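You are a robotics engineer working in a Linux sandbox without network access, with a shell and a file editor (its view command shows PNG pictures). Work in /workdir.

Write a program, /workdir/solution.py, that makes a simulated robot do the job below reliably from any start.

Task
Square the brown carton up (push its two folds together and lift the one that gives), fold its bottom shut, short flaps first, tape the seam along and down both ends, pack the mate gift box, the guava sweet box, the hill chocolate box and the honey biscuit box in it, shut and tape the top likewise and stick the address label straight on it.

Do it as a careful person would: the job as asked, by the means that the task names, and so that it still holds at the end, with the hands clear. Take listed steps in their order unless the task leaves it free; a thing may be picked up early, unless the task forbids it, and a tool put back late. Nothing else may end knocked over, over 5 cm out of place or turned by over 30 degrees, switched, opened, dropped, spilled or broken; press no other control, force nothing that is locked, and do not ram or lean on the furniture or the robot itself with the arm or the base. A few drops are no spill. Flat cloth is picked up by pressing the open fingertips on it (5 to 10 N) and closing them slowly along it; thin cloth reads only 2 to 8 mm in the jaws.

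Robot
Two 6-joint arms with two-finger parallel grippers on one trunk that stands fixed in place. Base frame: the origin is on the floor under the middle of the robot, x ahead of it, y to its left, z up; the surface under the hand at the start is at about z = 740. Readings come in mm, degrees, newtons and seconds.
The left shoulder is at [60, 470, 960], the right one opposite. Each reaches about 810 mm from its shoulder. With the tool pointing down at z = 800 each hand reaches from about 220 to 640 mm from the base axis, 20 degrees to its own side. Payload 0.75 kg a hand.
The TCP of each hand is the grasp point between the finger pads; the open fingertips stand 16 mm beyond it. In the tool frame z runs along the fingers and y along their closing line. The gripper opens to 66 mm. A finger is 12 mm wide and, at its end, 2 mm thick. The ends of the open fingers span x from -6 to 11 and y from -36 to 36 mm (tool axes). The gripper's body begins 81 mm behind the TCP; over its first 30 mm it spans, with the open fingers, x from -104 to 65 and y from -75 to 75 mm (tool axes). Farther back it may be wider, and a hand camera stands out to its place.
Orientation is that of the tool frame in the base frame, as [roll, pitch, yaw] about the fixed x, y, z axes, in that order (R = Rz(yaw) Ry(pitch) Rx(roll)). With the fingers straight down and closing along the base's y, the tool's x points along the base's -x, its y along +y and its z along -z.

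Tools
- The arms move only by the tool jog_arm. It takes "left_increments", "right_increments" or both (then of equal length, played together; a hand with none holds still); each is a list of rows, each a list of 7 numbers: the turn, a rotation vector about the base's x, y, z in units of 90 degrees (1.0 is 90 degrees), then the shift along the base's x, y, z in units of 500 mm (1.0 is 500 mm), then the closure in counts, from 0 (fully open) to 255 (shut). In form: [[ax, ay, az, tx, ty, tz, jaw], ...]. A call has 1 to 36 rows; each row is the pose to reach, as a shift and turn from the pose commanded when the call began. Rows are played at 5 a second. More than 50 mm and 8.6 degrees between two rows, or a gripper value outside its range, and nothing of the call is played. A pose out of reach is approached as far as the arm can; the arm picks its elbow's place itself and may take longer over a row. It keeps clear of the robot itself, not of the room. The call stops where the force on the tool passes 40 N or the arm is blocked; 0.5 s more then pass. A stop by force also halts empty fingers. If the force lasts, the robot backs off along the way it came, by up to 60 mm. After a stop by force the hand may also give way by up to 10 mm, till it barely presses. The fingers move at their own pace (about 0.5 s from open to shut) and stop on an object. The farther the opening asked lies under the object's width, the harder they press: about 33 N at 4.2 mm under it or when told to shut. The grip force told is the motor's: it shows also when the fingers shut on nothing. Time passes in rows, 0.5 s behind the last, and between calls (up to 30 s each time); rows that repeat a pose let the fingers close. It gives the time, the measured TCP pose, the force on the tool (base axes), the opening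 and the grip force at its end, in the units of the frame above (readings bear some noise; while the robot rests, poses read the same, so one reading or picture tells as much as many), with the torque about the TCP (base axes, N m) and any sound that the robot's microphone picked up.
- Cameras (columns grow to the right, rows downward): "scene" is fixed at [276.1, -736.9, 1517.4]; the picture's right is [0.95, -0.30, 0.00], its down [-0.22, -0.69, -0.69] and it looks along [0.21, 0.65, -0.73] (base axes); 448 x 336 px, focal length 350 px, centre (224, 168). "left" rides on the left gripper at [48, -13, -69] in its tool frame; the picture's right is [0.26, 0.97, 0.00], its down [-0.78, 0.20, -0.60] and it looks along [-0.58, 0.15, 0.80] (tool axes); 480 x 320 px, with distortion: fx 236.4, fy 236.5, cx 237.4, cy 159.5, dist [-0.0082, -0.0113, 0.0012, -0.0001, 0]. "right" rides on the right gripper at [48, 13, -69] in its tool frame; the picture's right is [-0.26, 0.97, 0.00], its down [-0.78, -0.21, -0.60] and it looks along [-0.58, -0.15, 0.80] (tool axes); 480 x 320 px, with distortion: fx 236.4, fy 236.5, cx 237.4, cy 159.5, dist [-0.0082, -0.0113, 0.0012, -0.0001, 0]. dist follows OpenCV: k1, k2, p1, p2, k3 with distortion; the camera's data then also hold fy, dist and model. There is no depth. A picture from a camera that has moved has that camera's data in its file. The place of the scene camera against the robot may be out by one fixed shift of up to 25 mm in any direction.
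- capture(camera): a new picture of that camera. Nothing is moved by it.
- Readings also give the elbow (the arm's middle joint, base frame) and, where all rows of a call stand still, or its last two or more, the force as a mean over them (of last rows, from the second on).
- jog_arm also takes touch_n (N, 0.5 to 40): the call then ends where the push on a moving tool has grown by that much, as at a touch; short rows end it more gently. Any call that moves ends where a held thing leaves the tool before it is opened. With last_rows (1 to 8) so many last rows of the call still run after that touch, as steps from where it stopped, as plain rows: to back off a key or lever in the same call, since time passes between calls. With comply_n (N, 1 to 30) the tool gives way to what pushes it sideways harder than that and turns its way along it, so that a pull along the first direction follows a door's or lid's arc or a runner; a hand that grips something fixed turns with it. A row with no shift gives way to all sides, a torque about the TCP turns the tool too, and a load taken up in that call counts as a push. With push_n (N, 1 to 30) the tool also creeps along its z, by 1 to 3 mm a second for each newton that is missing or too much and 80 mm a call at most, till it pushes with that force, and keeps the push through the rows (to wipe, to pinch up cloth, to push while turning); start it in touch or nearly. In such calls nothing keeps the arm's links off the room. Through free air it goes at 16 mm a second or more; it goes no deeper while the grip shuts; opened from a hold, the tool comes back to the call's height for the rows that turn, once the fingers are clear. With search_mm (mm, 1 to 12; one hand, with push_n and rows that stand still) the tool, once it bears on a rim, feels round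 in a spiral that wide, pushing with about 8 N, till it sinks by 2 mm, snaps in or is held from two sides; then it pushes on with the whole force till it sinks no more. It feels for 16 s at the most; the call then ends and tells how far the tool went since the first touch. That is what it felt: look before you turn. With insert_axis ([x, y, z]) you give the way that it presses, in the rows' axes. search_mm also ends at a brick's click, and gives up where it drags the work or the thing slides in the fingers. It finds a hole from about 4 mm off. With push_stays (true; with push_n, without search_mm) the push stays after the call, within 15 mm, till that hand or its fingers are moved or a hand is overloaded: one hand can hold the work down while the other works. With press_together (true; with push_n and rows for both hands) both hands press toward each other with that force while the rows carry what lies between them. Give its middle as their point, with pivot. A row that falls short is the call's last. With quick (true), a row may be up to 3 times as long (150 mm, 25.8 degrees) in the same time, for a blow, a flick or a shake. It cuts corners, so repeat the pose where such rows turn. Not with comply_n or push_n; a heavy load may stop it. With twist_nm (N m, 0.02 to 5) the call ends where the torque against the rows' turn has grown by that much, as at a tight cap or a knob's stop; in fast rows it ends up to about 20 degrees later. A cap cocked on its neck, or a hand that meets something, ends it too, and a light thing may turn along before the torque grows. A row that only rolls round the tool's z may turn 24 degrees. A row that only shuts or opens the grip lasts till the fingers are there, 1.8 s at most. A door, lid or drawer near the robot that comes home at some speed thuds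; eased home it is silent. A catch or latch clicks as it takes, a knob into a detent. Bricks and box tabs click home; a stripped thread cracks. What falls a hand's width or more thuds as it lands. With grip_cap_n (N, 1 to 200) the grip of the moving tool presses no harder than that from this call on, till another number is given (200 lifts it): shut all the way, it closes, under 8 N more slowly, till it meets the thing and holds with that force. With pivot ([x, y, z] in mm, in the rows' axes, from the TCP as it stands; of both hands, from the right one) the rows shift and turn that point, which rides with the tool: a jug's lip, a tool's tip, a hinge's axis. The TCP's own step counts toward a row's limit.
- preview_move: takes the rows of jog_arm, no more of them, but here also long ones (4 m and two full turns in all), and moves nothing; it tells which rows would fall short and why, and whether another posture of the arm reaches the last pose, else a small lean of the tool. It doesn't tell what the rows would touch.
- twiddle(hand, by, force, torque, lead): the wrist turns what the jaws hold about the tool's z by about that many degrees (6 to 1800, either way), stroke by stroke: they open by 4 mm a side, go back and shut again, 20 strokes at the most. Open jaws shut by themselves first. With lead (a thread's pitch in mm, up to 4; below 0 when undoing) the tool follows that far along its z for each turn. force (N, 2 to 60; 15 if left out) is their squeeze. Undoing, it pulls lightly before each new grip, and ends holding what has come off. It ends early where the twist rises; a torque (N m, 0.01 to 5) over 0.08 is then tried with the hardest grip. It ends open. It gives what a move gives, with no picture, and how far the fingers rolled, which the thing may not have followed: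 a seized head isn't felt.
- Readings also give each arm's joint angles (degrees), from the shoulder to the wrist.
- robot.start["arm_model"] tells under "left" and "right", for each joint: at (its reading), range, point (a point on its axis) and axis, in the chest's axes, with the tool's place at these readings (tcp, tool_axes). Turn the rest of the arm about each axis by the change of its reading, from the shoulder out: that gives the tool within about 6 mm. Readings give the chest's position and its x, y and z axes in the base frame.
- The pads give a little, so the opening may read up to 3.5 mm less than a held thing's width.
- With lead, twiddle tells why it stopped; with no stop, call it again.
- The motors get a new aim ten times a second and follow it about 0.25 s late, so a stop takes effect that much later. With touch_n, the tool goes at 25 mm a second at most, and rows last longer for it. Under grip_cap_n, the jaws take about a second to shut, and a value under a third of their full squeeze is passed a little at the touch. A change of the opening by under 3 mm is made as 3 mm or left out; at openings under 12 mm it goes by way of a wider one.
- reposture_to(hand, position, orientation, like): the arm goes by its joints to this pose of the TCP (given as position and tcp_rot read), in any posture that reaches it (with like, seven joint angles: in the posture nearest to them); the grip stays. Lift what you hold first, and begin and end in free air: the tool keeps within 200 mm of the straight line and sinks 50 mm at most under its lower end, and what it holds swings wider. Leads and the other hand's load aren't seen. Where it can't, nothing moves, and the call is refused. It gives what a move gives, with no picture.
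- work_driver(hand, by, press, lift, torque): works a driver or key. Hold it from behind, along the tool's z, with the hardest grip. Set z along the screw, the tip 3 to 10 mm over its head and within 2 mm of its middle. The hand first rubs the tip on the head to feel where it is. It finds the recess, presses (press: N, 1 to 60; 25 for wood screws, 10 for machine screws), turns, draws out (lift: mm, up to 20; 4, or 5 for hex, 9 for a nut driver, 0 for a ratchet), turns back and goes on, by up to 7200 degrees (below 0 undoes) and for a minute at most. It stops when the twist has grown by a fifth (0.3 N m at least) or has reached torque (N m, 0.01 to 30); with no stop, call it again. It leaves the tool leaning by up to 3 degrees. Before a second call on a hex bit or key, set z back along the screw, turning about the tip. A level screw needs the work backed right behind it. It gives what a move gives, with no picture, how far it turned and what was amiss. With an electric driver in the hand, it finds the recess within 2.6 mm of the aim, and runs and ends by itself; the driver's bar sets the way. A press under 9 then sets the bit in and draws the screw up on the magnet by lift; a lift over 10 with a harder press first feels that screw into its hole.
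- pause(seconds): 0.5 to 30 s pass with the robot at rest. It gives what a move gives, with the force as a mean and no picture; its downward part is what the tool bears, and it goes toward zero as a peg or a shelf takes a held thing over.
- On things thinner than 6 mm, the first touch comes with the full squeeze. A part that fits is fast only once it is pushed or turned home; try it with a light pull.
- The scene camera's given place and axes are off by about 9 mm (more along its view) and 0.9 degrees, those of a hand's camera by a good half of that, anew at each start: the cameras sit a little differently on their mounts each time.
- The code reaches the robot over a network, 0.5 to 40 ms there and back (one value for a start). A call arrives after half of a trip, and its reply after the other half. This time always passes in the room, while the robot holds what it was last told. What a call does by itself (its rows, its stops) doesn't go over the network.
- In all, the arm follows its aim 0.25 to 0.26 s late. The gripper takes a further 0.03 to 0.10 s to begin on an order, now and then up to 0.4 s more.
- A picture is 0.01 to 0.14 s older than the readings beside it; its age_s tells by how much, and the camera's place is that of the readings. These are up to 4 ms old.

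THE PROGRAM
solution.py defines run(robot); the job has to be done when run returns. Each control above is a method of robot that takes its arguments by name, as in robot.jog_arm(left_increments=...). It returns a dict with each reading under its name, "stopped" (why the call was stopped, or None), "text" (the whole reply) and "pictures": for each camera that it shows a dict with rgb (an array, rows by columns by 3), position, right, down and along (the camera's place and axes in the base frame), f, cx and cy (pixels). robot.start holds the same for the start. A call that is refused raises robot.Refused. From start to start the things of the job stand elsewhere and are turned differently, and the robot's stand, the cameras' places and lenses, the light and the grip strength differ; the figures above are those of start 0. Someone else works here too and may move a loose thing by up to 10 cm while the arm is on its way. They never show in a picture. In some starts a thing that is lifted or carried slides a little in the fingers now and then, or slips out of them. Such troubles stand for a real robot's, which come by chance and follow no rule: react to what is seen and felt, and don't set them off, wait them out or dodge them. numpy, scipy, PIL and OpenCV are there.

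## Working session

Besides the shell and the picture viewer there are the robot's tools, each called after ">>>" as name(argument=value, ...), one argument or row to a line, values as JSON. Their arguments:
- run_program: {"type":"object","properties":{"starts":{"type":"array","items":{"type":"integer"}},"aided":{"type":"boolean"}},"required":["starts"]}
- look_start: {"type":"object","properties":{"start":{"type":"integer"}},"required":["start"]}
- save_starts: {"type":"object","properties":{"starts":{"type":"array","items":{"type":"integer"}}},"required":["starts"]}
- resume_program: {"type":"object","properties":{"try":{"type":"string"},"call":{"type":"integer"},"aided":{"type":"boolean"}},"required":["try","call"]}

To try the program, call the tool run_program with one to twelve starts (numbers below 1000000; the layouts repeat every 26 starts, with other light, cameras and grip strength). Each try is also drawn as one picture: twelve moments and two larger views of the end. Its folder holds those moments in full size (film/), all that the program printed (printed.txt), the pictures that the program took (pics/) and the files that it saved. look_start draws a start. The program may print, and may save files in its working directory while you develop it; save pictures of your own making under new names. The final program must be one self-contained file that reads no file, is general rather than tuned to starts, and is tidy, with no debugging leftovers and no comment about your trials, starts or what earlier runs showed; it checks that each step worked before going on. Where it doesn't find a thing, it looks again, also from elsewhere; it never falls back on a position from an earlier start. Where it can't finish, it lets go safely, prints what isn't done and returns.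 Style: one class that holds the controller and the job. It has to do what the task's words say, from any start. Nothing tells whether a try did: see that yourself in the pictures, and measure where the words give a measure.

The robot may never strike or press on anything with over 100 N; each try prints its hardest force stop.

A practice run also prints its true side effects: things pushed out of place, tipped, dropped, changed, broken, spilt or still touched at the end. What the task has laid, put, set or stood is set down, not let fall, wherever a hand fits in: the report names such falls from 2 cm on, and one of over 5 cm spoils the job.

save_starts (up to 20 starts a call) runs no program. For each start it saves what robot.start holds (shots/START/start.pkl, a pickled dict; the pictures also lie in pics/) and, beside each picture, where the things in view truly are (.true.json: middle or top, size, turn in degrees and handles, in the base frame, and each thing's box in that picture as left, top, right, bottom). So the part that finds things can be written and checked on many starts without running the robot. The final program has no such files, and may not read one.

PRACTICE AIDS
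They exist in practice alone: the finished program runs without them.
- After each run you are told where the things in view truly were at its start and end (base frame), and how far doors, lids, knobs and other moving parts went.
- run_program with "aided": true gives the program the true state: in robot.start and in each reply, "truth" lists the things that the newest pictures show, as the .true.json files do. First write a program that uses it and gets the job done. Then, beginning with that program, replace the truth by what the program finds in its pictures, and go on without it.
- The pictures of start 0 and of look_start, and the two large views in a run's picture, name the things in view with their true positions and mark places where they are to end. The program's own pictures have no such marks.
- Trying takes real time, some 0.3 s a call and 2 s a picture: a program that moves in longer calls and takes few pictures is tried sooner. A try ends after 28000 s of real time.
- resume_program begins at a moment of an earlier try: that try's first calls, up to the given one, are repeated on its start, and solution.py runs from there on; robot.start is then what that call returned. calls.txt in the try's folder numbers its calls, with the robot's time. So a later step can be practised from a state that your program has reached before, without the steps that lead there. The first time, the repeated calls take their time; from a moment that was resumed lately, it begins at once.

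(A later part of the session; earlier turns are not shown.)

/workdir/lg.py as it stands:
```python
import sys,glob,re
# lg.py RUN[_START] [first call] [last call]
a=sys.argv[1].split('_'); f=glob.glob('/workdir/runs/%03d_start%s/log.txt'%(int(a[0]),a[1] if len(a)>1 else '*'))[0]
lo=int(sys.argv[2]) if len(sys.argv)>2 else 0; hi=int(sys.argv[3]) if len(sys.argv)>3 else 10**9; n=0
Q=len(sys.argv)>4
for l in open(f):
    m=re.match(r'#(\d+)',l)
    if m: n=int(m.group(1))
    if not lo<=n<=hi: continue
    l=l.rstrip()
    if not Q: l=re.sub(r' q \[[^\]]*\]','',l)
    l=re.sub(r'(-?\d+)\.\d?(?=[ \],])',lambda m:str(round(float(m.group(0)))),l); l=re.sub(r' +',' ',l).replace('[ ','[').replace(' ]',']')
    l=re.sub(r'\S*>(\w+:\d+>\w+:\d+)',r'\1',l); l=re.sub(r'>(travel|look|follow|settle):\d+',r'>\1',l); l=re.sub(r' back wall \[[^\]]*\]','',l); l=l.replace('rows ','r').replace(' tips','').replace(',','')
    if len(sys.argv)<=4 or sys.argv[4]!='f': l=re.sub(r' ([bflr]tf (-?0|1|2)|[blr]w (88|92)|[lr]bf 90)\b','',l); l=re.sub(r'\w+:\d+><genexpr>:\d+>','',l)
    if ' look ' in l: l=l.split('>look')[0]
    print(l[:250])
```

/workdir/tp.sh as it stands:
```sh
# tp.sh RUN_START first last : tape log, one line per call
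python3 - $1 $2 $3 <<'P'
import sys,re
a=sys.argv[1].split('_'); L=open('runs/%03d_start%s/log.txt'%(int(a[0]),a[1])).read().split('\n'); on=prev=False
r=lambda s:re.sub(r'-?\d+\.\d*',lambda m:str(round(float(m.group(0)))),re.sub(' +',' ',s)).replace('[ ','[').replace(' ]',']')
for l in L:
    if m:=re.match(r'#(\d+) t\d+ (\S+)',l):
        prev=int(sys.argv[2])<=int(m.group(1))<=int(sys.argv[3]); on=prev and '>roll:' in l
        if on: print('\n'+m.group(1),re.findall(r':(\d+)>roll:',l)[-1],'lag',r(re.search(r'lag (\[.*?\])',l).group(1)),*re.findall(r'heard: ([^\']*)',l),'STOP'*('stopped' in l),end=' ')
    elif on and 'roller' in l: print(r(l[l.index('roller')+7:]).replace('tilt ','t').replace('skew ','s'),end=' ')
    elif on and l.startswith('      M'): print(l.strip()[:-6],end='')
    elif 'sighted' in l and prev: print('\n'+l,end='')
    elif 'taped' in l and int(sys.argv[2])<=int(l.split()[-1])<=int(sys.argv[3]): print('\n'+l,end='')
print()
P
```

```bash
cd /workdir; for s in $(seq 0 25); do f=$(ls runs/0[89]*_start$s/log.txt 2>/dev/null | tail -1); [ -n "$f" ] && echo -n "$s:$(grep -m1 -o "seek_gun.*sd" $f | sed 's/.*->//; s/ sd//; s/  */ /g') "; done; echo; f(){ python3 lg.py $1 $2 $3 | grep -v 'seek_box\|^ T\|^ M\|File\|^ *~' | sed 's/<lambda>:[0-9]*>//; s/.*genexpr>:[0-9]*>//' | cut -c1-${4:-170}; }; sh tp.sh 98_6 126 160 | cut -c1-150; f 98_6 156 172 200
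```

```text
0: [ 442.4 -606. 9.7] 1: [ 393.6 -635.1 -9.4] 2: [ 474.2 -637.3 -11.8] 3: [ 447.2 -706.9 31.6] 4: [ 421.5 -608.9 -13.3] 6: [ 394.2 -659.1 10.4] 7: [ 465.7 -662.3 1.8] 8: [ 515.3 -659.7 8.1] 9: [ 409.5 -543.6 27.8] 11: [ 445.5 -559.4 10.1] 12: [ 547.9 -437.9 1.7] 13: [ 458.4 -452.4 37. ] 16: [ 348.4 -506.5 10.1] 17: [ 391.1 -660.6 9.5] 18: [ 390. -607.4 10.9] 19: [ 466.6 -594.2 25.5] 22: [ 443.4 -557.2 17.3] 25: [ 492.5 -625.6 -8.5] 

   sighted: aim aside -5
139 1405 lag [2 2 11]  [-160 -6 -22] t89 s[0 0] read [-157 -11 -21] 90 M 0.04 w 21.8
140 1409 lag [2 1 10]  [-154 -4 -56] t95 s[0 0] read [-152 -10 -54] 95 M 0.10 w 21.8
141 1410 lag [-16 22 10]  [-135 -6 -64] t92 s[1 0] read [-116 -12 -57] 98 M -0.99 w 22.7
142 1411 lag [-15 21 10] rip  [-136 -6 -38] t91 s[1 0] read [-115 -10 -30] 98 M -1.23 w 22.7
143 1419 lag [0 2 -2] rip, rip, rip  [-85 -5 11] t59 s[0 0] read [-65 -7 7] 65 M -0.37 w 23.0
   sighted: aim aside -5
148 1425 lag [-4 2 -1] rip, rip, rip  [95 0 10] t26 s[-1 0] read [106 -4 -1] 33 M -0.76 w 23.0
149 1428 lag [-3 1 -2] rip  [106 -1 11] t24 s[-1 0] read [118 -6 -1] 31 M -0.75 w 23.0
150 1428 lag [-3 2 -2]  [112 -1 11] t24 s[-1 0] read [125 -6 -1] 31 M -0.75 w 23.0
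151 1428 lag [-3 0 -2]  [120 0 11] t24 s[-1 0] read [132 -4 -1] 31 M -0.80 w 23.0
152 1428 lag [4 1 8]  [153 0 -24] t34 s[-2 0] read [149 -9 -15] 33 M 0.17 w 22.1
153 1435 lag [22 -2 7] rip  [138 3 -62] t27 s[-5 -1] read [131 -6 -47] 24 M 0.85 w 22.1
154 1436 lag [2 0 12] snap  [153 -4 -55] t59 s[-1 0] read [143 -11 -46] 56 M 0.22 w 22.1
155 1438 lag [5 -3 10]  [195 -101 51] t61 s[-1 0] read [183 -110 59] 58 M 0.28 w 22.1
   taped 1.00 158
   taped 0.95 158
#156 t242 lay_tape:1455 r3 | l [380 -14 976] lag [-1 -4 4] F [0 0 -4] w 55.7
#157 t243 tape_seen:1468>travel r5 | l [263 73 1064] lag [0 0 3] F [4 -5 2] w 65.9
#158 look left tape_seen:1469
 fit tape_seen:1470 [369 -91 66] -> [379 -99 66] sd [2 1 0] agree 0.75
 taped 1.00 158
 taped 0.95 158
#159 t248 bring_gun:1348>travel r26 | r [386 -462 1005] lag [0 0 0] F [0 1 1] w 0 | l [324 191 1114] lag [0 0 0] F [0 -1 0] w 66 ['heard: thud' 'stopped in row 16 (right hand): the held thing left the
#160 t248 put_gun:1355>bring_gun:1345 r2 | r [386 -464 1052] lag [0 2 2] F [0 -2 -2] w 65.6
#161 t249 bring_gun:1346>travel r2 | l [326 188 1117] lag [1 0 1] F [-6 2 -4] w 65.9
#162 t251 repose:519>travel r7 | r [369 -476 1046] lag [-1 0 -1] F [-6 0 -3] w 65.6
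#163 look right search:818
 fit take_gun:1315>search:819>seek_gun:800 [245 -609 96] -> [243 -589 95] sd [2 1 1] agree 0.59
#164 t254 take_gun:1317>travel r7 | r [265 -634 893] lag [-1 3 3] F [0 -1 2] w 65.6
#165 look right take_gun:1318
 fit take_gun:1318>seek_gun:800 [281 -785 -90] -> [293 -788 -84] sd [1 1 0] agree 0.75
#166 t257 take_gun:1317>travel r14 | r [270 -747 894] lag [1 -1 2] F [3 -3 -1] w 65.6
#167 look right take_gun:1318
 fit take_gun:1318>seek_gun:800 [247 -595 90] -> [238 -598 96] sd [0 1 0] agree 0.94
#168 t261 take_gun:1317>travel r14 | r [260 -640 896] lag [-1 1 0] F [-3 4 0] w 65.6
#169 look right take_gun:1318
 fit take_gun:1318>seek_gun:800 [281 -785 -90] -> [292 -789 -84] sd [1 1 0] agree 0.84
#170 t264 take_gun:1317>travel r14 | r [270 -747 894] lag [0 -1 2] F [4 -4 -1] w 65.6
#171 look right take_gun:1318
 fit take_gun:1318>seek_gun:800 [247 -595 90] -> [238 -598 96] sd [0 0 0] agree 0.94
#172 t268 take_gun:1317>travel r14 | r [258 -640 897] lag [1 1 -1] F [-3 3 0] w 65.6
```

```bash
cd /workdir; ls; wc -l src/*.py job.py; cat solution.py; cat build.sh
```

```text
__pycache__
build.sh
calib.py
calib2.py
calib3.py
calres.pkl
calres2.pkl
cam.py
clr.py
colst.py
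colst2.py
crop.py
dev.py
devrun.py
dry.py
ed.py
fric.py
fric2.py
fric3.py
gf.py
gm.py
grip_view.py
job.py
job_098.py
kin.py
lg.py
mall.sh
mock.py
mont.py
off.py
ovl.py
ow.sh
pics
runs
sag.py
sag2.py
shots
solution.py
sq.sh
src
src_088
src_094
src_098
start0
stiff.py
stiff2.py
t1.py
t2.py
t_cal.py
t_gun.py
t_gun2.py
tp.sh
tr.py
view
vis.py
vv.py
vw.py
   293 src/a_head.py
   240 src/b_move.py
   160 src/c_see.py
   265 src/d_start.py
   232 src/e_open.py
   105 src/f_flaps.py
   190 src/g_tape.py
    86 src/h_pack.py
    70 src/i_label.py
    38 src/z_tail.py
  1679 job.py
  3358 total
import sys; sys.path.insert(0,'/workdir'); from devrun import *
def run(robot): main(robot)
cd /workdir; cat src/[a-z]_*.py > job.py
```

```bash
cd /workdir; cat src/a_head.py src/b_move.py
```

```text
"""Makes up, packs, tapes and labels a carton with two arms.

Lengths are in mm and angles in degrees. A pose is (TCP position, tool axes, opening).
The carton's own axes are `along` its seam, toward the robot, and `across` it, toward the left.
"""
import contextlib
import itertools
import re
from types import SimpleNamespace

import cv2
import numpy as np
from scipy.spatial.transform import Rotation

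X, Y, Z = np.eye(3)
HANDS = LEFT, RIGHT = 'left', 'right'
SIDE = {LEFT: -1, RIGHT: 1}

# The robot.
SHOULDER = {LEFT: np.array([60.0, 470, 960]), RIGHT: np.array([60.0, -470, 960])}
UPPER_ARM, ELBOW_CRANK, FOREARM, WRIST, REACH = 305.9, 11.31, 300.0, 199.7, 590.0
JOINT_LOW = np.array([-175, -104, 33, -175, -105, -175])
JOINT_HIGH = np.array([175, 70, 178, 175, 126, 175])
OPEN, FINGERTIP = 66.0, 16.0
STICTION = np.array([.2, .15, .4, .12, .12, .2])
GIVE = np.array([.7, .43, .27, .7, .4, 2.4])  # degrees per N m
# Spread of an arm's faults: joint zeros, place of the arm, place and turn of its camera.
FAULT_SPREAD = np.array([1, .4, .4, 3, 1.5, 3, 3, 3, 3, 3.5, 3.5, 3.5, .5, .5, .5])
EDGE_NOISE, CELL = 2.0, 4

# The things.
TABLE, TABLE_EDGE = 740.0, 225.0
HALF_LENGTH, HALF_WIDTH, WALL, FLAP = 122.0, 87.0, 101.0, 86.0
BOXES = {'mate gift box': ('green', (105, 55, 40)), 'guava sweet box': ('red', (90, 54, 34)),
         'hill chocolate box': ('purple', (100, 48, 26)), 'honey biscuit box': ('yellow', (85, 55, 40))}
LABEL, LABEL_HEIGHT = (114, 76), 75
HANDLE, HUB, ROLLER = np.array([-52, -17, 0.0]), np.array([37, 10.5, 0]), np.array([141.5, -50.5, 0])
# Where the TCP holds the gun, and the tool's axes in the gun's once it has sagged in the jaws.
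GUN_GRIP, GUN_SAG = np.array([-56, -17, -2.0]), Rotation.from_euler('xy', (180, -51), degrees=True).as_matrix()
GUN_HULL = np.array([(x, y, z) for x, y in ((153, -58), (60, -48), (-153, -28), (-153, -6), (-5, 45), (37, 63), (80, 45)) for z in (-29, 29)])
# Where both arms reach the carton well, as (x, y, yaw of `across`).
BOTTOM_SPOT, TURN_SPOT, PACK_SPOT, TOP_SPOT = (372, -90, 67), (312, -85, 85), (360, -25, 85), (392, -90, 67)
# For each box: its place along the seam, the tool's lean toward the robot, and where along the box it is held.
STACKS = {'mate gift box': (-52, 30, 0), 'hill chocolate box': (-52, 30, 0),
          'guava sweet box': (60, -3, -18), 'honey biscuit box': (60, -3, -18)}
# Colours as log(red / green) and log(blue / green), less those of the table.
TINTS = [('table', 0, 0), ('table', .07, -.09), ('table', -.05, .07), ('grey', .17, .22), ('grey', .1, .36),
         ('green', -.27, -.2), ('red', 1.1, .27), ('red', .75, .27), ('purple', .48, .68),
         ('yellow', .3, -.5), ('yellow', .5, -.7), ('card', .38, -.06), ('card', .53, -.2),
         ('orange', .8, -.15), ('orange', .8, -.55)]


def vec(*parts):
    return np.array(parts, float)


def norm(v):
    return float(np.linalg.norm(v))


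def unit(v):
    return v / (norm(v) + 1e-12)


def wrap(angle, period=360):
    return (angle + period / 2) % period - period / 2


def sin(angle):
    return np.sin(np.radians(angle))


def cos(angle):
    return np.cos(np.radians(angle))


def heading(yaw):
    return vec(cos(yaw), sin(yaw), 0)


def yaw_of(v):
    return np.degrees(np.arctan2(v[1], v[0]))


def turn(rotation_vector):
    return cv2.Rodrigues(np.radians(rotation_vector))[0]


def turn_of(matrix):
    return Rotation.from_matrix(matrix).as_rotvec(degrees=True)


def axes(z, x):
    """Tool axes with the fingers along z and the camera's side toward x."""
    z = unit(z)
    y = unit(np.cross(z, x))
    return np.column_stack([np.cross(y, z), y, z])


def leaning(camera_side, *leans):
    """Axes of a tool that points down and leans by each (direction, angle)."""
    return axes(-Z - sum(way * sin(angle) / cos(angle) for way, angle in leans), camera_side)


def tips_at(point, tool, opening, side=0):
    """The pose with the fingertips' middle (or, by `side`, one fingertip) at a point."""
    return point - tool @ vec(0, side * opening / 2, FINGERTIP), tool, opening


def shifted(pose, shift=0, opening=None):
    return pose[0] + shift, pose[1], pose[2] if opening is None else opening


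def backed(pose, distance, opening=None):
    return shifted(pose, -distance * pose[1][:, 2], opening)


def raised(pose):
    return shifted(backed(pose, 25), 35 * Z)


def between(a, b, share):
    return a[0] + (b[0] - a[0]) * share, turn(turn_of(b[1] @ a[1].T) * share) @ a[1], b[2]


def steps(a, b, step, swing):
    return max(norm(b[0] - a[0]) / step, norm(turn_of(b[1] @ a[1].T)) / swing)


def watching(hand, eye, target, roll=0, opening=OPEN):
    """The pose from which a hand's camera sees a target just clear of the fingertips."""
    tool = axes(target - eye, (SHOULDER[hand] - eye) * (1, 1, 0) - 400 * Z) @ turn(Z * roll) @ turn(Y * 22)
    return eye - tool @ vec(48, 13 * SIDE[hand], -69), tool, opening


def forward(hand, q):
    """TCP, tool axes and elbow at these joint angles."""
    side = SIDE[hand]
    upper = turn(Z * side * q[0]) @ turn(Y * (q[1] + ELBOW_CRANK))
    lower = upper @ turn(Y * (q[2] - ELBOW_CRANK))
    tool = lower @ turn(Z * side * q[3]) @ turn(Y * q[4]) @ turn(Z * side * q[5])
    elbow = SHOULDER[hand] + upper[:, 2] * UPPER_ARM
    return elbow + lower[:, 2] * FOREARM + tool[:, 2] * WRIST, tool, elbow


def inverse(hand, pose, flipped=False):
    """Joint angles for a pose; the arm is stretched toward one that is out of reach."""
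    side = SIDE[hand]
    wrist = pose[0] - pose[1][:, 2] * WRIST - SHOULDER[hand]
    bend = np.degrees(np.arccos(np.clip((wrist @ wrist - UPPER_ARM ** 2 - FOREARM ** 2)
                                        / (2 * UPPER_ARM * FOREARM), -1, 1)))
    lean = yaw_of((wrist[2], norm(wrist[:2]))) - yaw_of((UPPER_ARM + FOREARM * cos(bend), FOREARM * sin(bend)))
    m = (turn(Z * yaw_of(wrist)) @ turn(Y * (lean + bend))).T @ pose[1]
    roll, pitch, spin = yaw_of(m[:, 2]), np.degrees(np.arccos(np.clip(m[2, 2], -1, 1))), yaw_of((-m[2, 0], m[2, 1]))
    if flipped:
        roll, pitch, spin = wrap(roll + 180), -pitch, wrap(spin + 180)
    return vec(side * yaw_of(wrist), lean - ELBOW_CRANK, bend + ELBOW_CRANK, side * roll, pitch, side * spin)


def nudged(hand, pose, q, change):
    """A pose after a small change of its joint angles `q`."""
    (a, a_tool, _), (b, b_tool, _) = forward(hand, q), forward(hand, q + change)
    return pose[0] + b - a, b_tool @ a_tool.T @ pose[1], pose[2]


def sag(q):
    """How far the joints give under the arm's own weight."""
    return vec(0, sin(q[1] + ELBOW_CRANK) + .43 * sin(q[1] + q[2]), .62 * sin(q[1] + q[2]), 0, 0, 0)


def pressing(hand, pose, force):
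    """The pose to aim at so that the soft joints put a force on the fingertips at a pose."""
    q = inverse(hand, pose)
    tips = np.array([backed(nudged(hand, pose, q, d), -FINGERTIP)[0] for d in np.eye(6)]) - backed(pose, -FINGERTIP)[0]
    return nudged(hand, pose, q, GIVE * np.degrees(tips @ force) / 1000)


def leeway(hand, pose, flipped=False):
    """Degrees between a pose and the nearest joint limit; below zero it is out of reach."""
    q = inverse(hand, pose, flipped)
    spare = REACH - norm(pose[0] - pose[1][:, 2] * WRIST - SHOULDER[hand])
    return min((q - JOINT_LOW).min(), (JOINT_HIGH - q).min(), spare / 2)


def hull(opening):
    """Points on the outside of the gripper, in tool axes."""
    points = [(x * (6 + .4 * min(d, 57)), y * (opening / 2 + 2 + .5 * min(d, 57)), d)
              for d in (0, 15, 30, 52, 75) for x in (-1, 1) for y in (-1, 1)]
    points += itertools.product((-22, 22), (-75, -38, 0, 38, 75), (92, 121))
    points += itertools.product((-122, -85, -50), (-25, 25), (109, 156))
    points += itertools.product((42, 72), (-22, 22), (83, 110))
    points += itertools.product((-30, 30), (-30, 30), (160, 200, 240))
    return np.array(points) * (1, 1, -1) + Z * FINGERTIP


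def block(foot, yaw, size):
    """An upright block as (middle, axes, half size)."""
    return vec(*foot) + Z * size[2] / 2, turn(Z * yaw), vec(*size) / 2


def clearance(points, blocks):
    """Least distance from points to blocks, negative inside."""
    return min((np.abs((points - middle) @ frame) - half).max(1).min() for middle, frame, half in blocks)


def quad(corner, a, b):
    return np.array([corner, corner + a, corner + a + b, corner + b])


def plate(middle, a, b):
    return quad(middle - a / 2 - b / 2, a, b)


def faces(middle, frame, half):
    """The top and the sides of a block."""
    a, b, c = (frame * half).T
    return np.array([plate(middle + c, 2 * a, 2 * b)] + [plate(middle + s * u, 2 * v, 2 * c)
                                                         for u, v in ((a, b), (b, a)) for s in (-1, 1)])


def flat_shape(x, y, yaw, gape=0):
    """The flat carton, by the middle of its left fold, the way to the right one, and how far its sheets gape."""
    fold, u, w = vec(x, y, TABLE), heading(yaw), heading(yaw + 90)
    sheets = (2, 170, 267, 10.5, 0, 1), (170, 410, 275, 13, 1, 0), (2, 240, 274, 3, 0, 0), (240, 410, 267, 6, 0, 1)
    return np.array([quad(fold + u * a + Z * (z + up * gape) - w * width / 2, u * (b - a) + Z * rise * gape, w * width)
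                     for a, b, width, z, up, rise in sheets])


def tube_shape(x, y, yaw, angle):
    """The opened carton on its side, given like the flat one, with the angle at its right foot."""
    u, w = heading(yaw), heading(yaw + 90)
    foot, floor, wall = vec(x, y, TABLE + 2), u * 2 * HALF_LENGTH, (u * cos(angle) + Z * sin(angle)) * 2 * HALF_WIDTH
    return np.array([plate(foot + floor / 2 + k * (wall + 2 * Z), floor, w * 275) for k in (0, 1)]
                    + [plate(foot + wall / 2 + k * floor + (4 * k - 2) * u, wall, w * 267) for k in (0, 1)])


def carton_shape(rim, x, y, yaw, shear, near, far, back, front):
    """The standing carton, with its flaps folded in by the four angles."""
    a, b, quads = heading(yaw + 90) * (HALF_LENGTH + 1.5), heading(yaw + shear) * (HALF_WIDTH + 1.5), []
    quads.append(plate(vec(x, y, TABLE), 2 * a, 2 * b))
    for out, side, top, angle in (a, b, rim - 4, near), (-a, b, rim - 4, far), (b, a, rim, back), (-b, a, rim, front):
        inward = unit(np.cross(np.cross(out, side), side))
        quads.append(quad(vec(x, y, TABLE) + out - side, 2 * side, Z * (top - TABLE)))
        width = side - 3 * unit(side)
        quads.append(quad(vec(x, y, top) + out - width, 2 * width, FLAP * (Z * cos(angle) + inward * sin(angle))))
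    return np.array(quads)


def gun_shape(origin, frame):
    """The red parts of the tape gun: its handle and the hub of the roll."""
    rim = [HUB + 36 * heading(a) + 27 * Z for a in range(0, 360, 20)]
    hub = [[HUB + 27 * Z, rim[k - 2], rim[k - 1], rim[k]] for k in range(0, 18, 2)]
    return np.vstack([faces(vec(-93, -17, 0), np.eye(3), vec(60, 11, 15)), hub]) @ frame.T + origin


def tape_shape(roller, frame):
    """The side of the gun's roll, and of the tape from there round the roller, that faces the carton."""
    bends = [HUB - ROLLER + 52 * heading(a) for a in (170, 220, 270)] + [11 * heading(a) for a in (265, 330)]
    return np.array([quad(a - 23 * Z, b - a, 46 * Z) for a, b in zip(bends, bends[1:])]) @ frame.T + roller


def label_shape(x, y, z, yaw, droop):
    """The label by the middle of its held end; the farther from there, the more steeply it hangs."""
    pieces = [LABEL[0] / 4 * (heading(yaw) * cos(droop * share) - Z * sin(droop * share)) for share in (0, .6, .9, 1)]
    return np.array([plate(vec(x, y, z) + end - piece / 2, piece, LABEL[1] * heading(yaw + 90))
                     for piece, end in zip(pieces, np.cumsum(pieces, 0))])


def outline(quads, shape):
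    """Points on the outline of quads in a picture, as (face, edge, share of it, outward normal)."""
    sides = np.roll(quads, -1, 1) - quads
    length = np.linalg.norm(sides, axis=2)
    counts = np.clip(length // 5, 1, 60).astype(int).ravel()
    face, edge = np.divmod(np.repeat(np.arange(len(counts)), counts), 4)
    share = np.concatenate([(np.arange(n) + .5) / n for n in counts])
    point = quads[face, edge] + share[:, None] * sides[face, edge]
    normal = sides[face, edge][:, ::-1] * (1, -1) / (length[face, edge, None] + 1e-9)

    def covered(p):
        offset = p[:, None, None] - quads
        cross = sides[..., 0] * offset[..., 1] - sides[..., 1] * offset[..., 0]
        return ((cross > 0).all(2) | (cross < 0).all(2)).any(1)

    ahead, behind = covered(point + .4 * normal), covered(point - .4 * normal)
    keep = (ahead != behind) & (point > 5).all(1) & (point < vec(shape[1], shape[0]) - 6).all(1)
    return face[keep], edge[keep], share[keep], (normal * np.where(ahead, -1, 1)[:, None])[keep]


def sample(image, pixels):
    pixels = pixels.astype(np.float32)
    return cv2.remap(image, pixels[..., 0], pixels[..., 1], cv2.INTER_LINEAR)


class CartonJob:
    """The controller and the job. A step that cannot be done raises RuntimeError."""

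    def __init__(self, robot):
        self.robot, self.now = robot, robot.start
        self.fault = {h: np.zeros(15) for h in HANDS}
        self.goal, self.lead, self.aim, self.command, self.drift = {}, {}, {}, {}, {}
        for hand in HANDS:
            self.take_up(hand, self.unsagged(hand))
        self.load = {h: np.zeros((0, 3)) for h in HANDS}
        self.table_tint = {h: vec(-.18, -.22) for h in HANDS}
        self.cells = np.stack(np.broadcast_arrays(*np.mgrid[140:800:CELL, -820:520:CELL], TABLE), -1)
        self.obstacles = {'table': block((400, 0, TABLE - 100), 0, (2000, 3000, 100)),
                          'stand': block((0, 0, 0), 0, (380, 1300, 833))}
        self.floor = self.tabletop = self.keep_free = self.flat = self.tube = self.carton = self.gun = self.gun_home = self.label = None
        self.boxes, self.packed, self.heard, self.unsure, self.owed = {}, [], '', set(), {}
        self.ajar = self.gun_aside = 0

    # Moving

    def joints(self, hand):
        return np.delete(self.now[hand + '_joint angles'], 2)

    def read(self, hand):
        """The pose that the motors tell."""
        tool = Rotation.from_euler('xyz', self.now[hand + '_tcp_rot'], degrees=True).as_matrix()
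        return vec(*self.now[hand + '_position']), tool, self.now[hand + '_grip_width']

    def unsagged(self, hand):
        """The command that would hold the hand where it is."""
        return nudged(hand, self.read(hand), self.joints(hand), -sag(self.joints(hand)))

    def flipped(self, hand):
        return self.joints(hand)[4] < 0

    def corrected(self, hand, pose, sign, flipped=None):
        """Turns a motor pose into the true one (sign 1), or a true one into the motors' (sign -1)."""
        fault = sign * self.fault[hand]
        q = inverse(hand, pose, self.flipped(hand) if flipped is None else flipped)
        return shifted(nudged(hand, pose, q, fault[:6]), fault[6:9])

    def pose(self, hand):
        return self.corrected(hand, self.read(hand), 1)

    def tips(self, hand, side=0):
        position, tool, opening = self.pose(hand)
        return position + tool @ vec(0, side * opening / 2, FINGERTIP)

    def lag(self, hand):
        return self.goal[hand][0] - self.pose(hand)[0]

    def force(self, hand):
        return vec(*self.now.get(hand + '_mean force', self.now[hand + '_force']))

    def holds(self, hand, width, play=5):
        return abs(self.read(hand)[2] + 1 - width) < play

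    def take_up(self, hand, command):
        """Starts afresh from the pose that the robot holds as its command."""
        q = inverse(hand, command, self.flipped(hand))
        self.command[hand], self.aim[hand] = command, nudged(hand, command, q, sag(q))
        self.goal[hand], self.drift[hand] = self.corrected(hand, self.aim[hand], 1), (q + sag(q), np.zeros(6))
        self.drop_lead(hand)

    def commanded(self, hand, aim):
        """The pose to command so that the joints, which sag and stick, come to a motor pose."""
        q, (last, drift) = inverse(hand, aim, self.flipped(hand)), self.drift[hand]
        drift = np.clip(drift + (q - last) / .15, -1, 1)
        self.aim[hand], self.drift[hand] = aim, (q, drift)
        return nudged(hand, aim, q, (STICTION + vec(0, sag(q)[1] / 2, 0, 0, 0, 0)) * drift - sag(q))

    def send(self, rows, **options):
        """Plays rows of motor poses. Returns why it stopped: None, 'touch', 'slip' or 'jam'."""
        pace = 3 if 'quick' in options else 1
        queue = [{h: self.commanded(h, r[min(k, len(r) - 1)]) for h, r in rows.items()} for k in range(max(map(len, rows.values())))]
        while queue:
            part, done, queue, self.owed = [self.command], [], [self.owed | row for row in queue], {}
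            for k, row in enumerate(queue):
                count = 1 + int(max(steps(part[-1][h], row[h], 49 * pace, 8.4 * pace) for h in row))
                part, done = part + [{h: between(part[-1][h], row[h], (n + 1) / count) for h in row} for n in range(count)], done + [k] * count
            increments = {h + '_increments': [np.r_[turn_of(r[h][1] @ part[0][h][1].T) / 90, (r[h][0] - part[0][h][0]) / 500,
                                                    np.clip(255 * (1 - r[h][2] / OPEN), 0, 255)].tolist()
                                              for r in part[1:37]] for h in queue[0]}
            self.now = self.robot.jog_arm(**increments, **options)
            self.heard += ' '.join(re.findall('heard:.*', self.now['text']))
            why = self.now['stopped']
            if not why:
                self.command = self.command | part[:37][-1]
                queue = queue[done[36]:] if len(done) > 36 else []
                continue
            number = re.search(r'row (\d+)', why)
            k = int(np.clip(int(number.group(1)) if number else 1, 1, len(done)))
            self.owed = {h: queue[0].get(h, self.command[h]) for h in HANDS if h not in rows}
            self.command = self.command | part[k]
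            for hand in HANDS:
                self.command[hand] = shifted(self.unsagged(hand), 0, self.command[hand][2])
                self.unsure.add(hand)
            if 'held thing' in why and not any(len(self.load[h]) for h in HANDS):
                queue = queue[done[k - 1] + 1:] or queue[-1:]
                continue
            for hand in rows:
                self.take_up(hand, self.command[hand])
            return 'touch' if 'as was asked' in why else 'slip' if 'held thing' in why else 'jam'
        return None

    def move(self, ways, step=30, swing=7, hold=0, **options):
        """Takes the hands in straight lines, and together, through their lists of poses."""
        rows, last = {h: [] for h in ways}, dict(self.aim)
        for poses in zip(*ways.values()):
            aims = {h: self.corrected(h, (p[0] + self.lead[h][0], self.lead[h][1] @ p[1], p[2]), -1)
                    for h, p in zip(ways, poses)}
            count = max(1, int(np.ceil(max(steps(last[h], aims[h], step, swing) for h in ways))))
            for h in ways:
                rows[h] += [between(last[h], aims[h], (k + 1) / count) for k in range(count)]
            last = aims
        self.goal.update({h: way[-1] for h, way in ways.items()})
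        return self.send({h: r + r[-1:] * hold for h, r in rows.items()}, **options)

    def go(self, hand, *poses, **options):
        return self.move({hand: poses}, **options)

    def grip(self, hands, opening, **options):
        self.goal.update({h: shifted(self.goal[h], 0, opening) for h in hands})
        return self.send({h: [shifted(self.aim[h], 0, opening)] for h in hands}, **options)

    def correct_lead(self, hand, gain=1.0, limit=45):
        shift, twist = self.lead[hand]
        shift = shift + gain * self.lag(hand)
        miss = turn_of(self.goal[hand][1] @ self.pose(hand)[1].T)
        self.lead[hand] = unit(shift) * min(norm(shift), limit), turn(miss * (gain == 1)) @ twist

    def settle(self, hands, tolerance=2.5, tries=2):
        """Makes up for the soft joints until the hands stand at their goals."""
        for _ in range(tries):
            if max(norm(self.lag(h)) for h in hands) < tolerance:
                return
            for h in hands:
                self.correct_lead(h)
            self.move({h: [self.goal[h]] for h in hands})

    def follow(self, ways, gain=.6, limit=30):
        """Leads the hands through poses against a load, pose by pose. Returns whether they got through."""
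        for poses in zip(*ways.values()):
            stop = self.move({h: [p] for h, p in zip(ways, poses)}, step=12)
            if stop == 'jam' or max(norm(self.force(h)) for h in ways) > limit:
                return False
            for h in ways:
                self.correct_lead(h, gain)
        return True

    def feel_down(self, hands):
        """Lowers the hands in small steps till they no longer follow."""
        for _ in range(8):
            before = {h: self.tips(h)[2] for h in hands}
            self.move({h: [shifted(self.goal[h], -4 * Z)] for h in hands}, hold=1)
            hands = [h for h in hands if before[h] - self.tips(h)[2] > 1.5]
            if not hands:
                return

    def drop_lead(self, *hands):
        self.lead.update({h: (np.zeros(3), np.eye(3)) for h in hands})

    def body(self, hand, pose):
        """Points on the gripper, its load and the underside of the forearm."""
        forearm = np.linspace(pose[0] - pose[1][:, 2] * WRIST, forward(hand, inverse(hand, pose))[2], 5) - 30 * Z
        return np.vstack([np.vstack([hull(pose[2]), self.load[hand]]) @ pose[1].T + pose[0], forearm])

    def blocks(self, *without):
        return [b for name, b in self.obstacles.items() if name not in without]

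    def route(self, hand, start, end, opening, blocks):
        """Joint angles along a free way between two sets of them, lifted as little as needed."""
        def lifted(q, angle):
            up = forward(hand, q - vec(0, angle, 0, 0, 0, 0))
            pose = up[0] + (forward(hand, q)[1] - up[1])[:, 2] * WRIST, forward(hand, q)[1]
            return np.clip(inverse(hand, pose, q[4] < 0), JOINT_LOW, JOINT_HIGH)

        best = None
        for rise, fall in (0, 0), (10, 0), (0, 10), (10, 10), (20, 8), (8, 20), (20, 20), (32, 15), (15, 32), (35, 35):
            knots = [start] + [lifted(q, a) for q, a in ((start, rise), (end, fall)) if a] + [end]
            way = np.vstack([start] + [np.linspace(a, b, 2 + int(np.abs(b - a).max() / 3))[1:]
                                       for a, b in zip(knots, knots[1:])])
            poses = [(*forward(hand, q)[:2], opening) for q in way]
            gaps = np.array([clearance(self.body(hand, p), blocks) for p in poses])
            gone = np.cumsum([0] + [norm(a[0] - b[0]) for a, b in zip(poses, poses[1:])])
            spare = (gaps - np.minimum(22, np.minimum(gaps[0] + gone / 8, gaps[-1] + (gone[-1] - gone) / 8))).min()
            if best is None or spare > best[0] + 2:
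                best = spare, way
            if spare > -4:
                break
        return best[1]

    def travel(self, ways, step=75, swing=16, hold=1):
        """Takes the hands quickly by their joints through lists of poses, round what is in the way."""
        rows = {}
        for hand, way in ways.items():
            blocks, flipped = self.blocks(), self.flipped(hand)
            for other in set(HANDS) - set(ways):
                position, tool, _ = self.pose(other)
                blocks.append((position + tool @ vec(-20, 0, -140), tool, vec(95, 70, 70)))
            last, poses, q = self.aim[hand], [], inverse(hand, self.aim[hand], flipped)
            for pose in way:
                if leeway(hand, pose, flipped) < -8:
                    raise RuntimeError(f'the {hand} hand does not reach {pose[0].round()}')
                route = self.route(hand, q, inverse(hand, self.corrected(hand, pose, -1), flipped), pose[2], blocks)
                fine = [(*forward(hand, a + (b - a) * k / 3)[:2], pose[2]) for a, b in zip(route, route[1:]) for k in (1, 2, 3)]
                for this, following in zip(fine, fine[1:] + [None]):
                    if following is None or steps(last, following, step, swing) > 1:
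                        poses.append(last := this)
                q = route[-1]
            rows[hand] = poses + poses[-1:] * hold
            self.goal[hand] = way[-1]
        self.drop_lead(*ways)
        stop = self.send(rows, quick=True)
        if stop == 'jam':
            raise RuntimeError('an arm was stopped on its way')
        for hand in self.unsure & set(ways) if hold and not stop else ():
            (position, tool, opening), aim, read = self.command[hand], self.aim[hand], self.read(hand)
            self.command[hand] = position + read[0] - aim[0], read[1] @ aim[1].T @ tool, opening
            self.unsure.remove(hand)
        return stop

    def repose(self, hand, pose, flipped):
        """Goes to a pose in free air, with the wrist bent the other way if need be."""
        if flipped == self.flipped(hand):
            self.travel({hand: [pose]})
            return
        aim = shifted(self.corrected(hand, pose, -1, flipped), 0, self.aim[hand][2])
        self.now = self.robot.reposture_to(
            hand=hand, position=aim[0].tolist(), like=np.insert(inverse(hand, aim, flipped), 2, 0).tolist(),
            orientation=Rotation.from_matrix(aim[1]).as_euler('xyz', degrees=True).tolist())
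        if self.now['stopped']:
            raise RuntimeError('an arm was stopped on its way')
        self.take_up(hand, aim)
        self.unsure.discard(hand)
        self.owed.pop(hand, None)

    def resting(self, hand):
        return watching(hand, vec(300, -SIDE[hand] * 330 - 70, 1180), vec(345, -90, 845))
```

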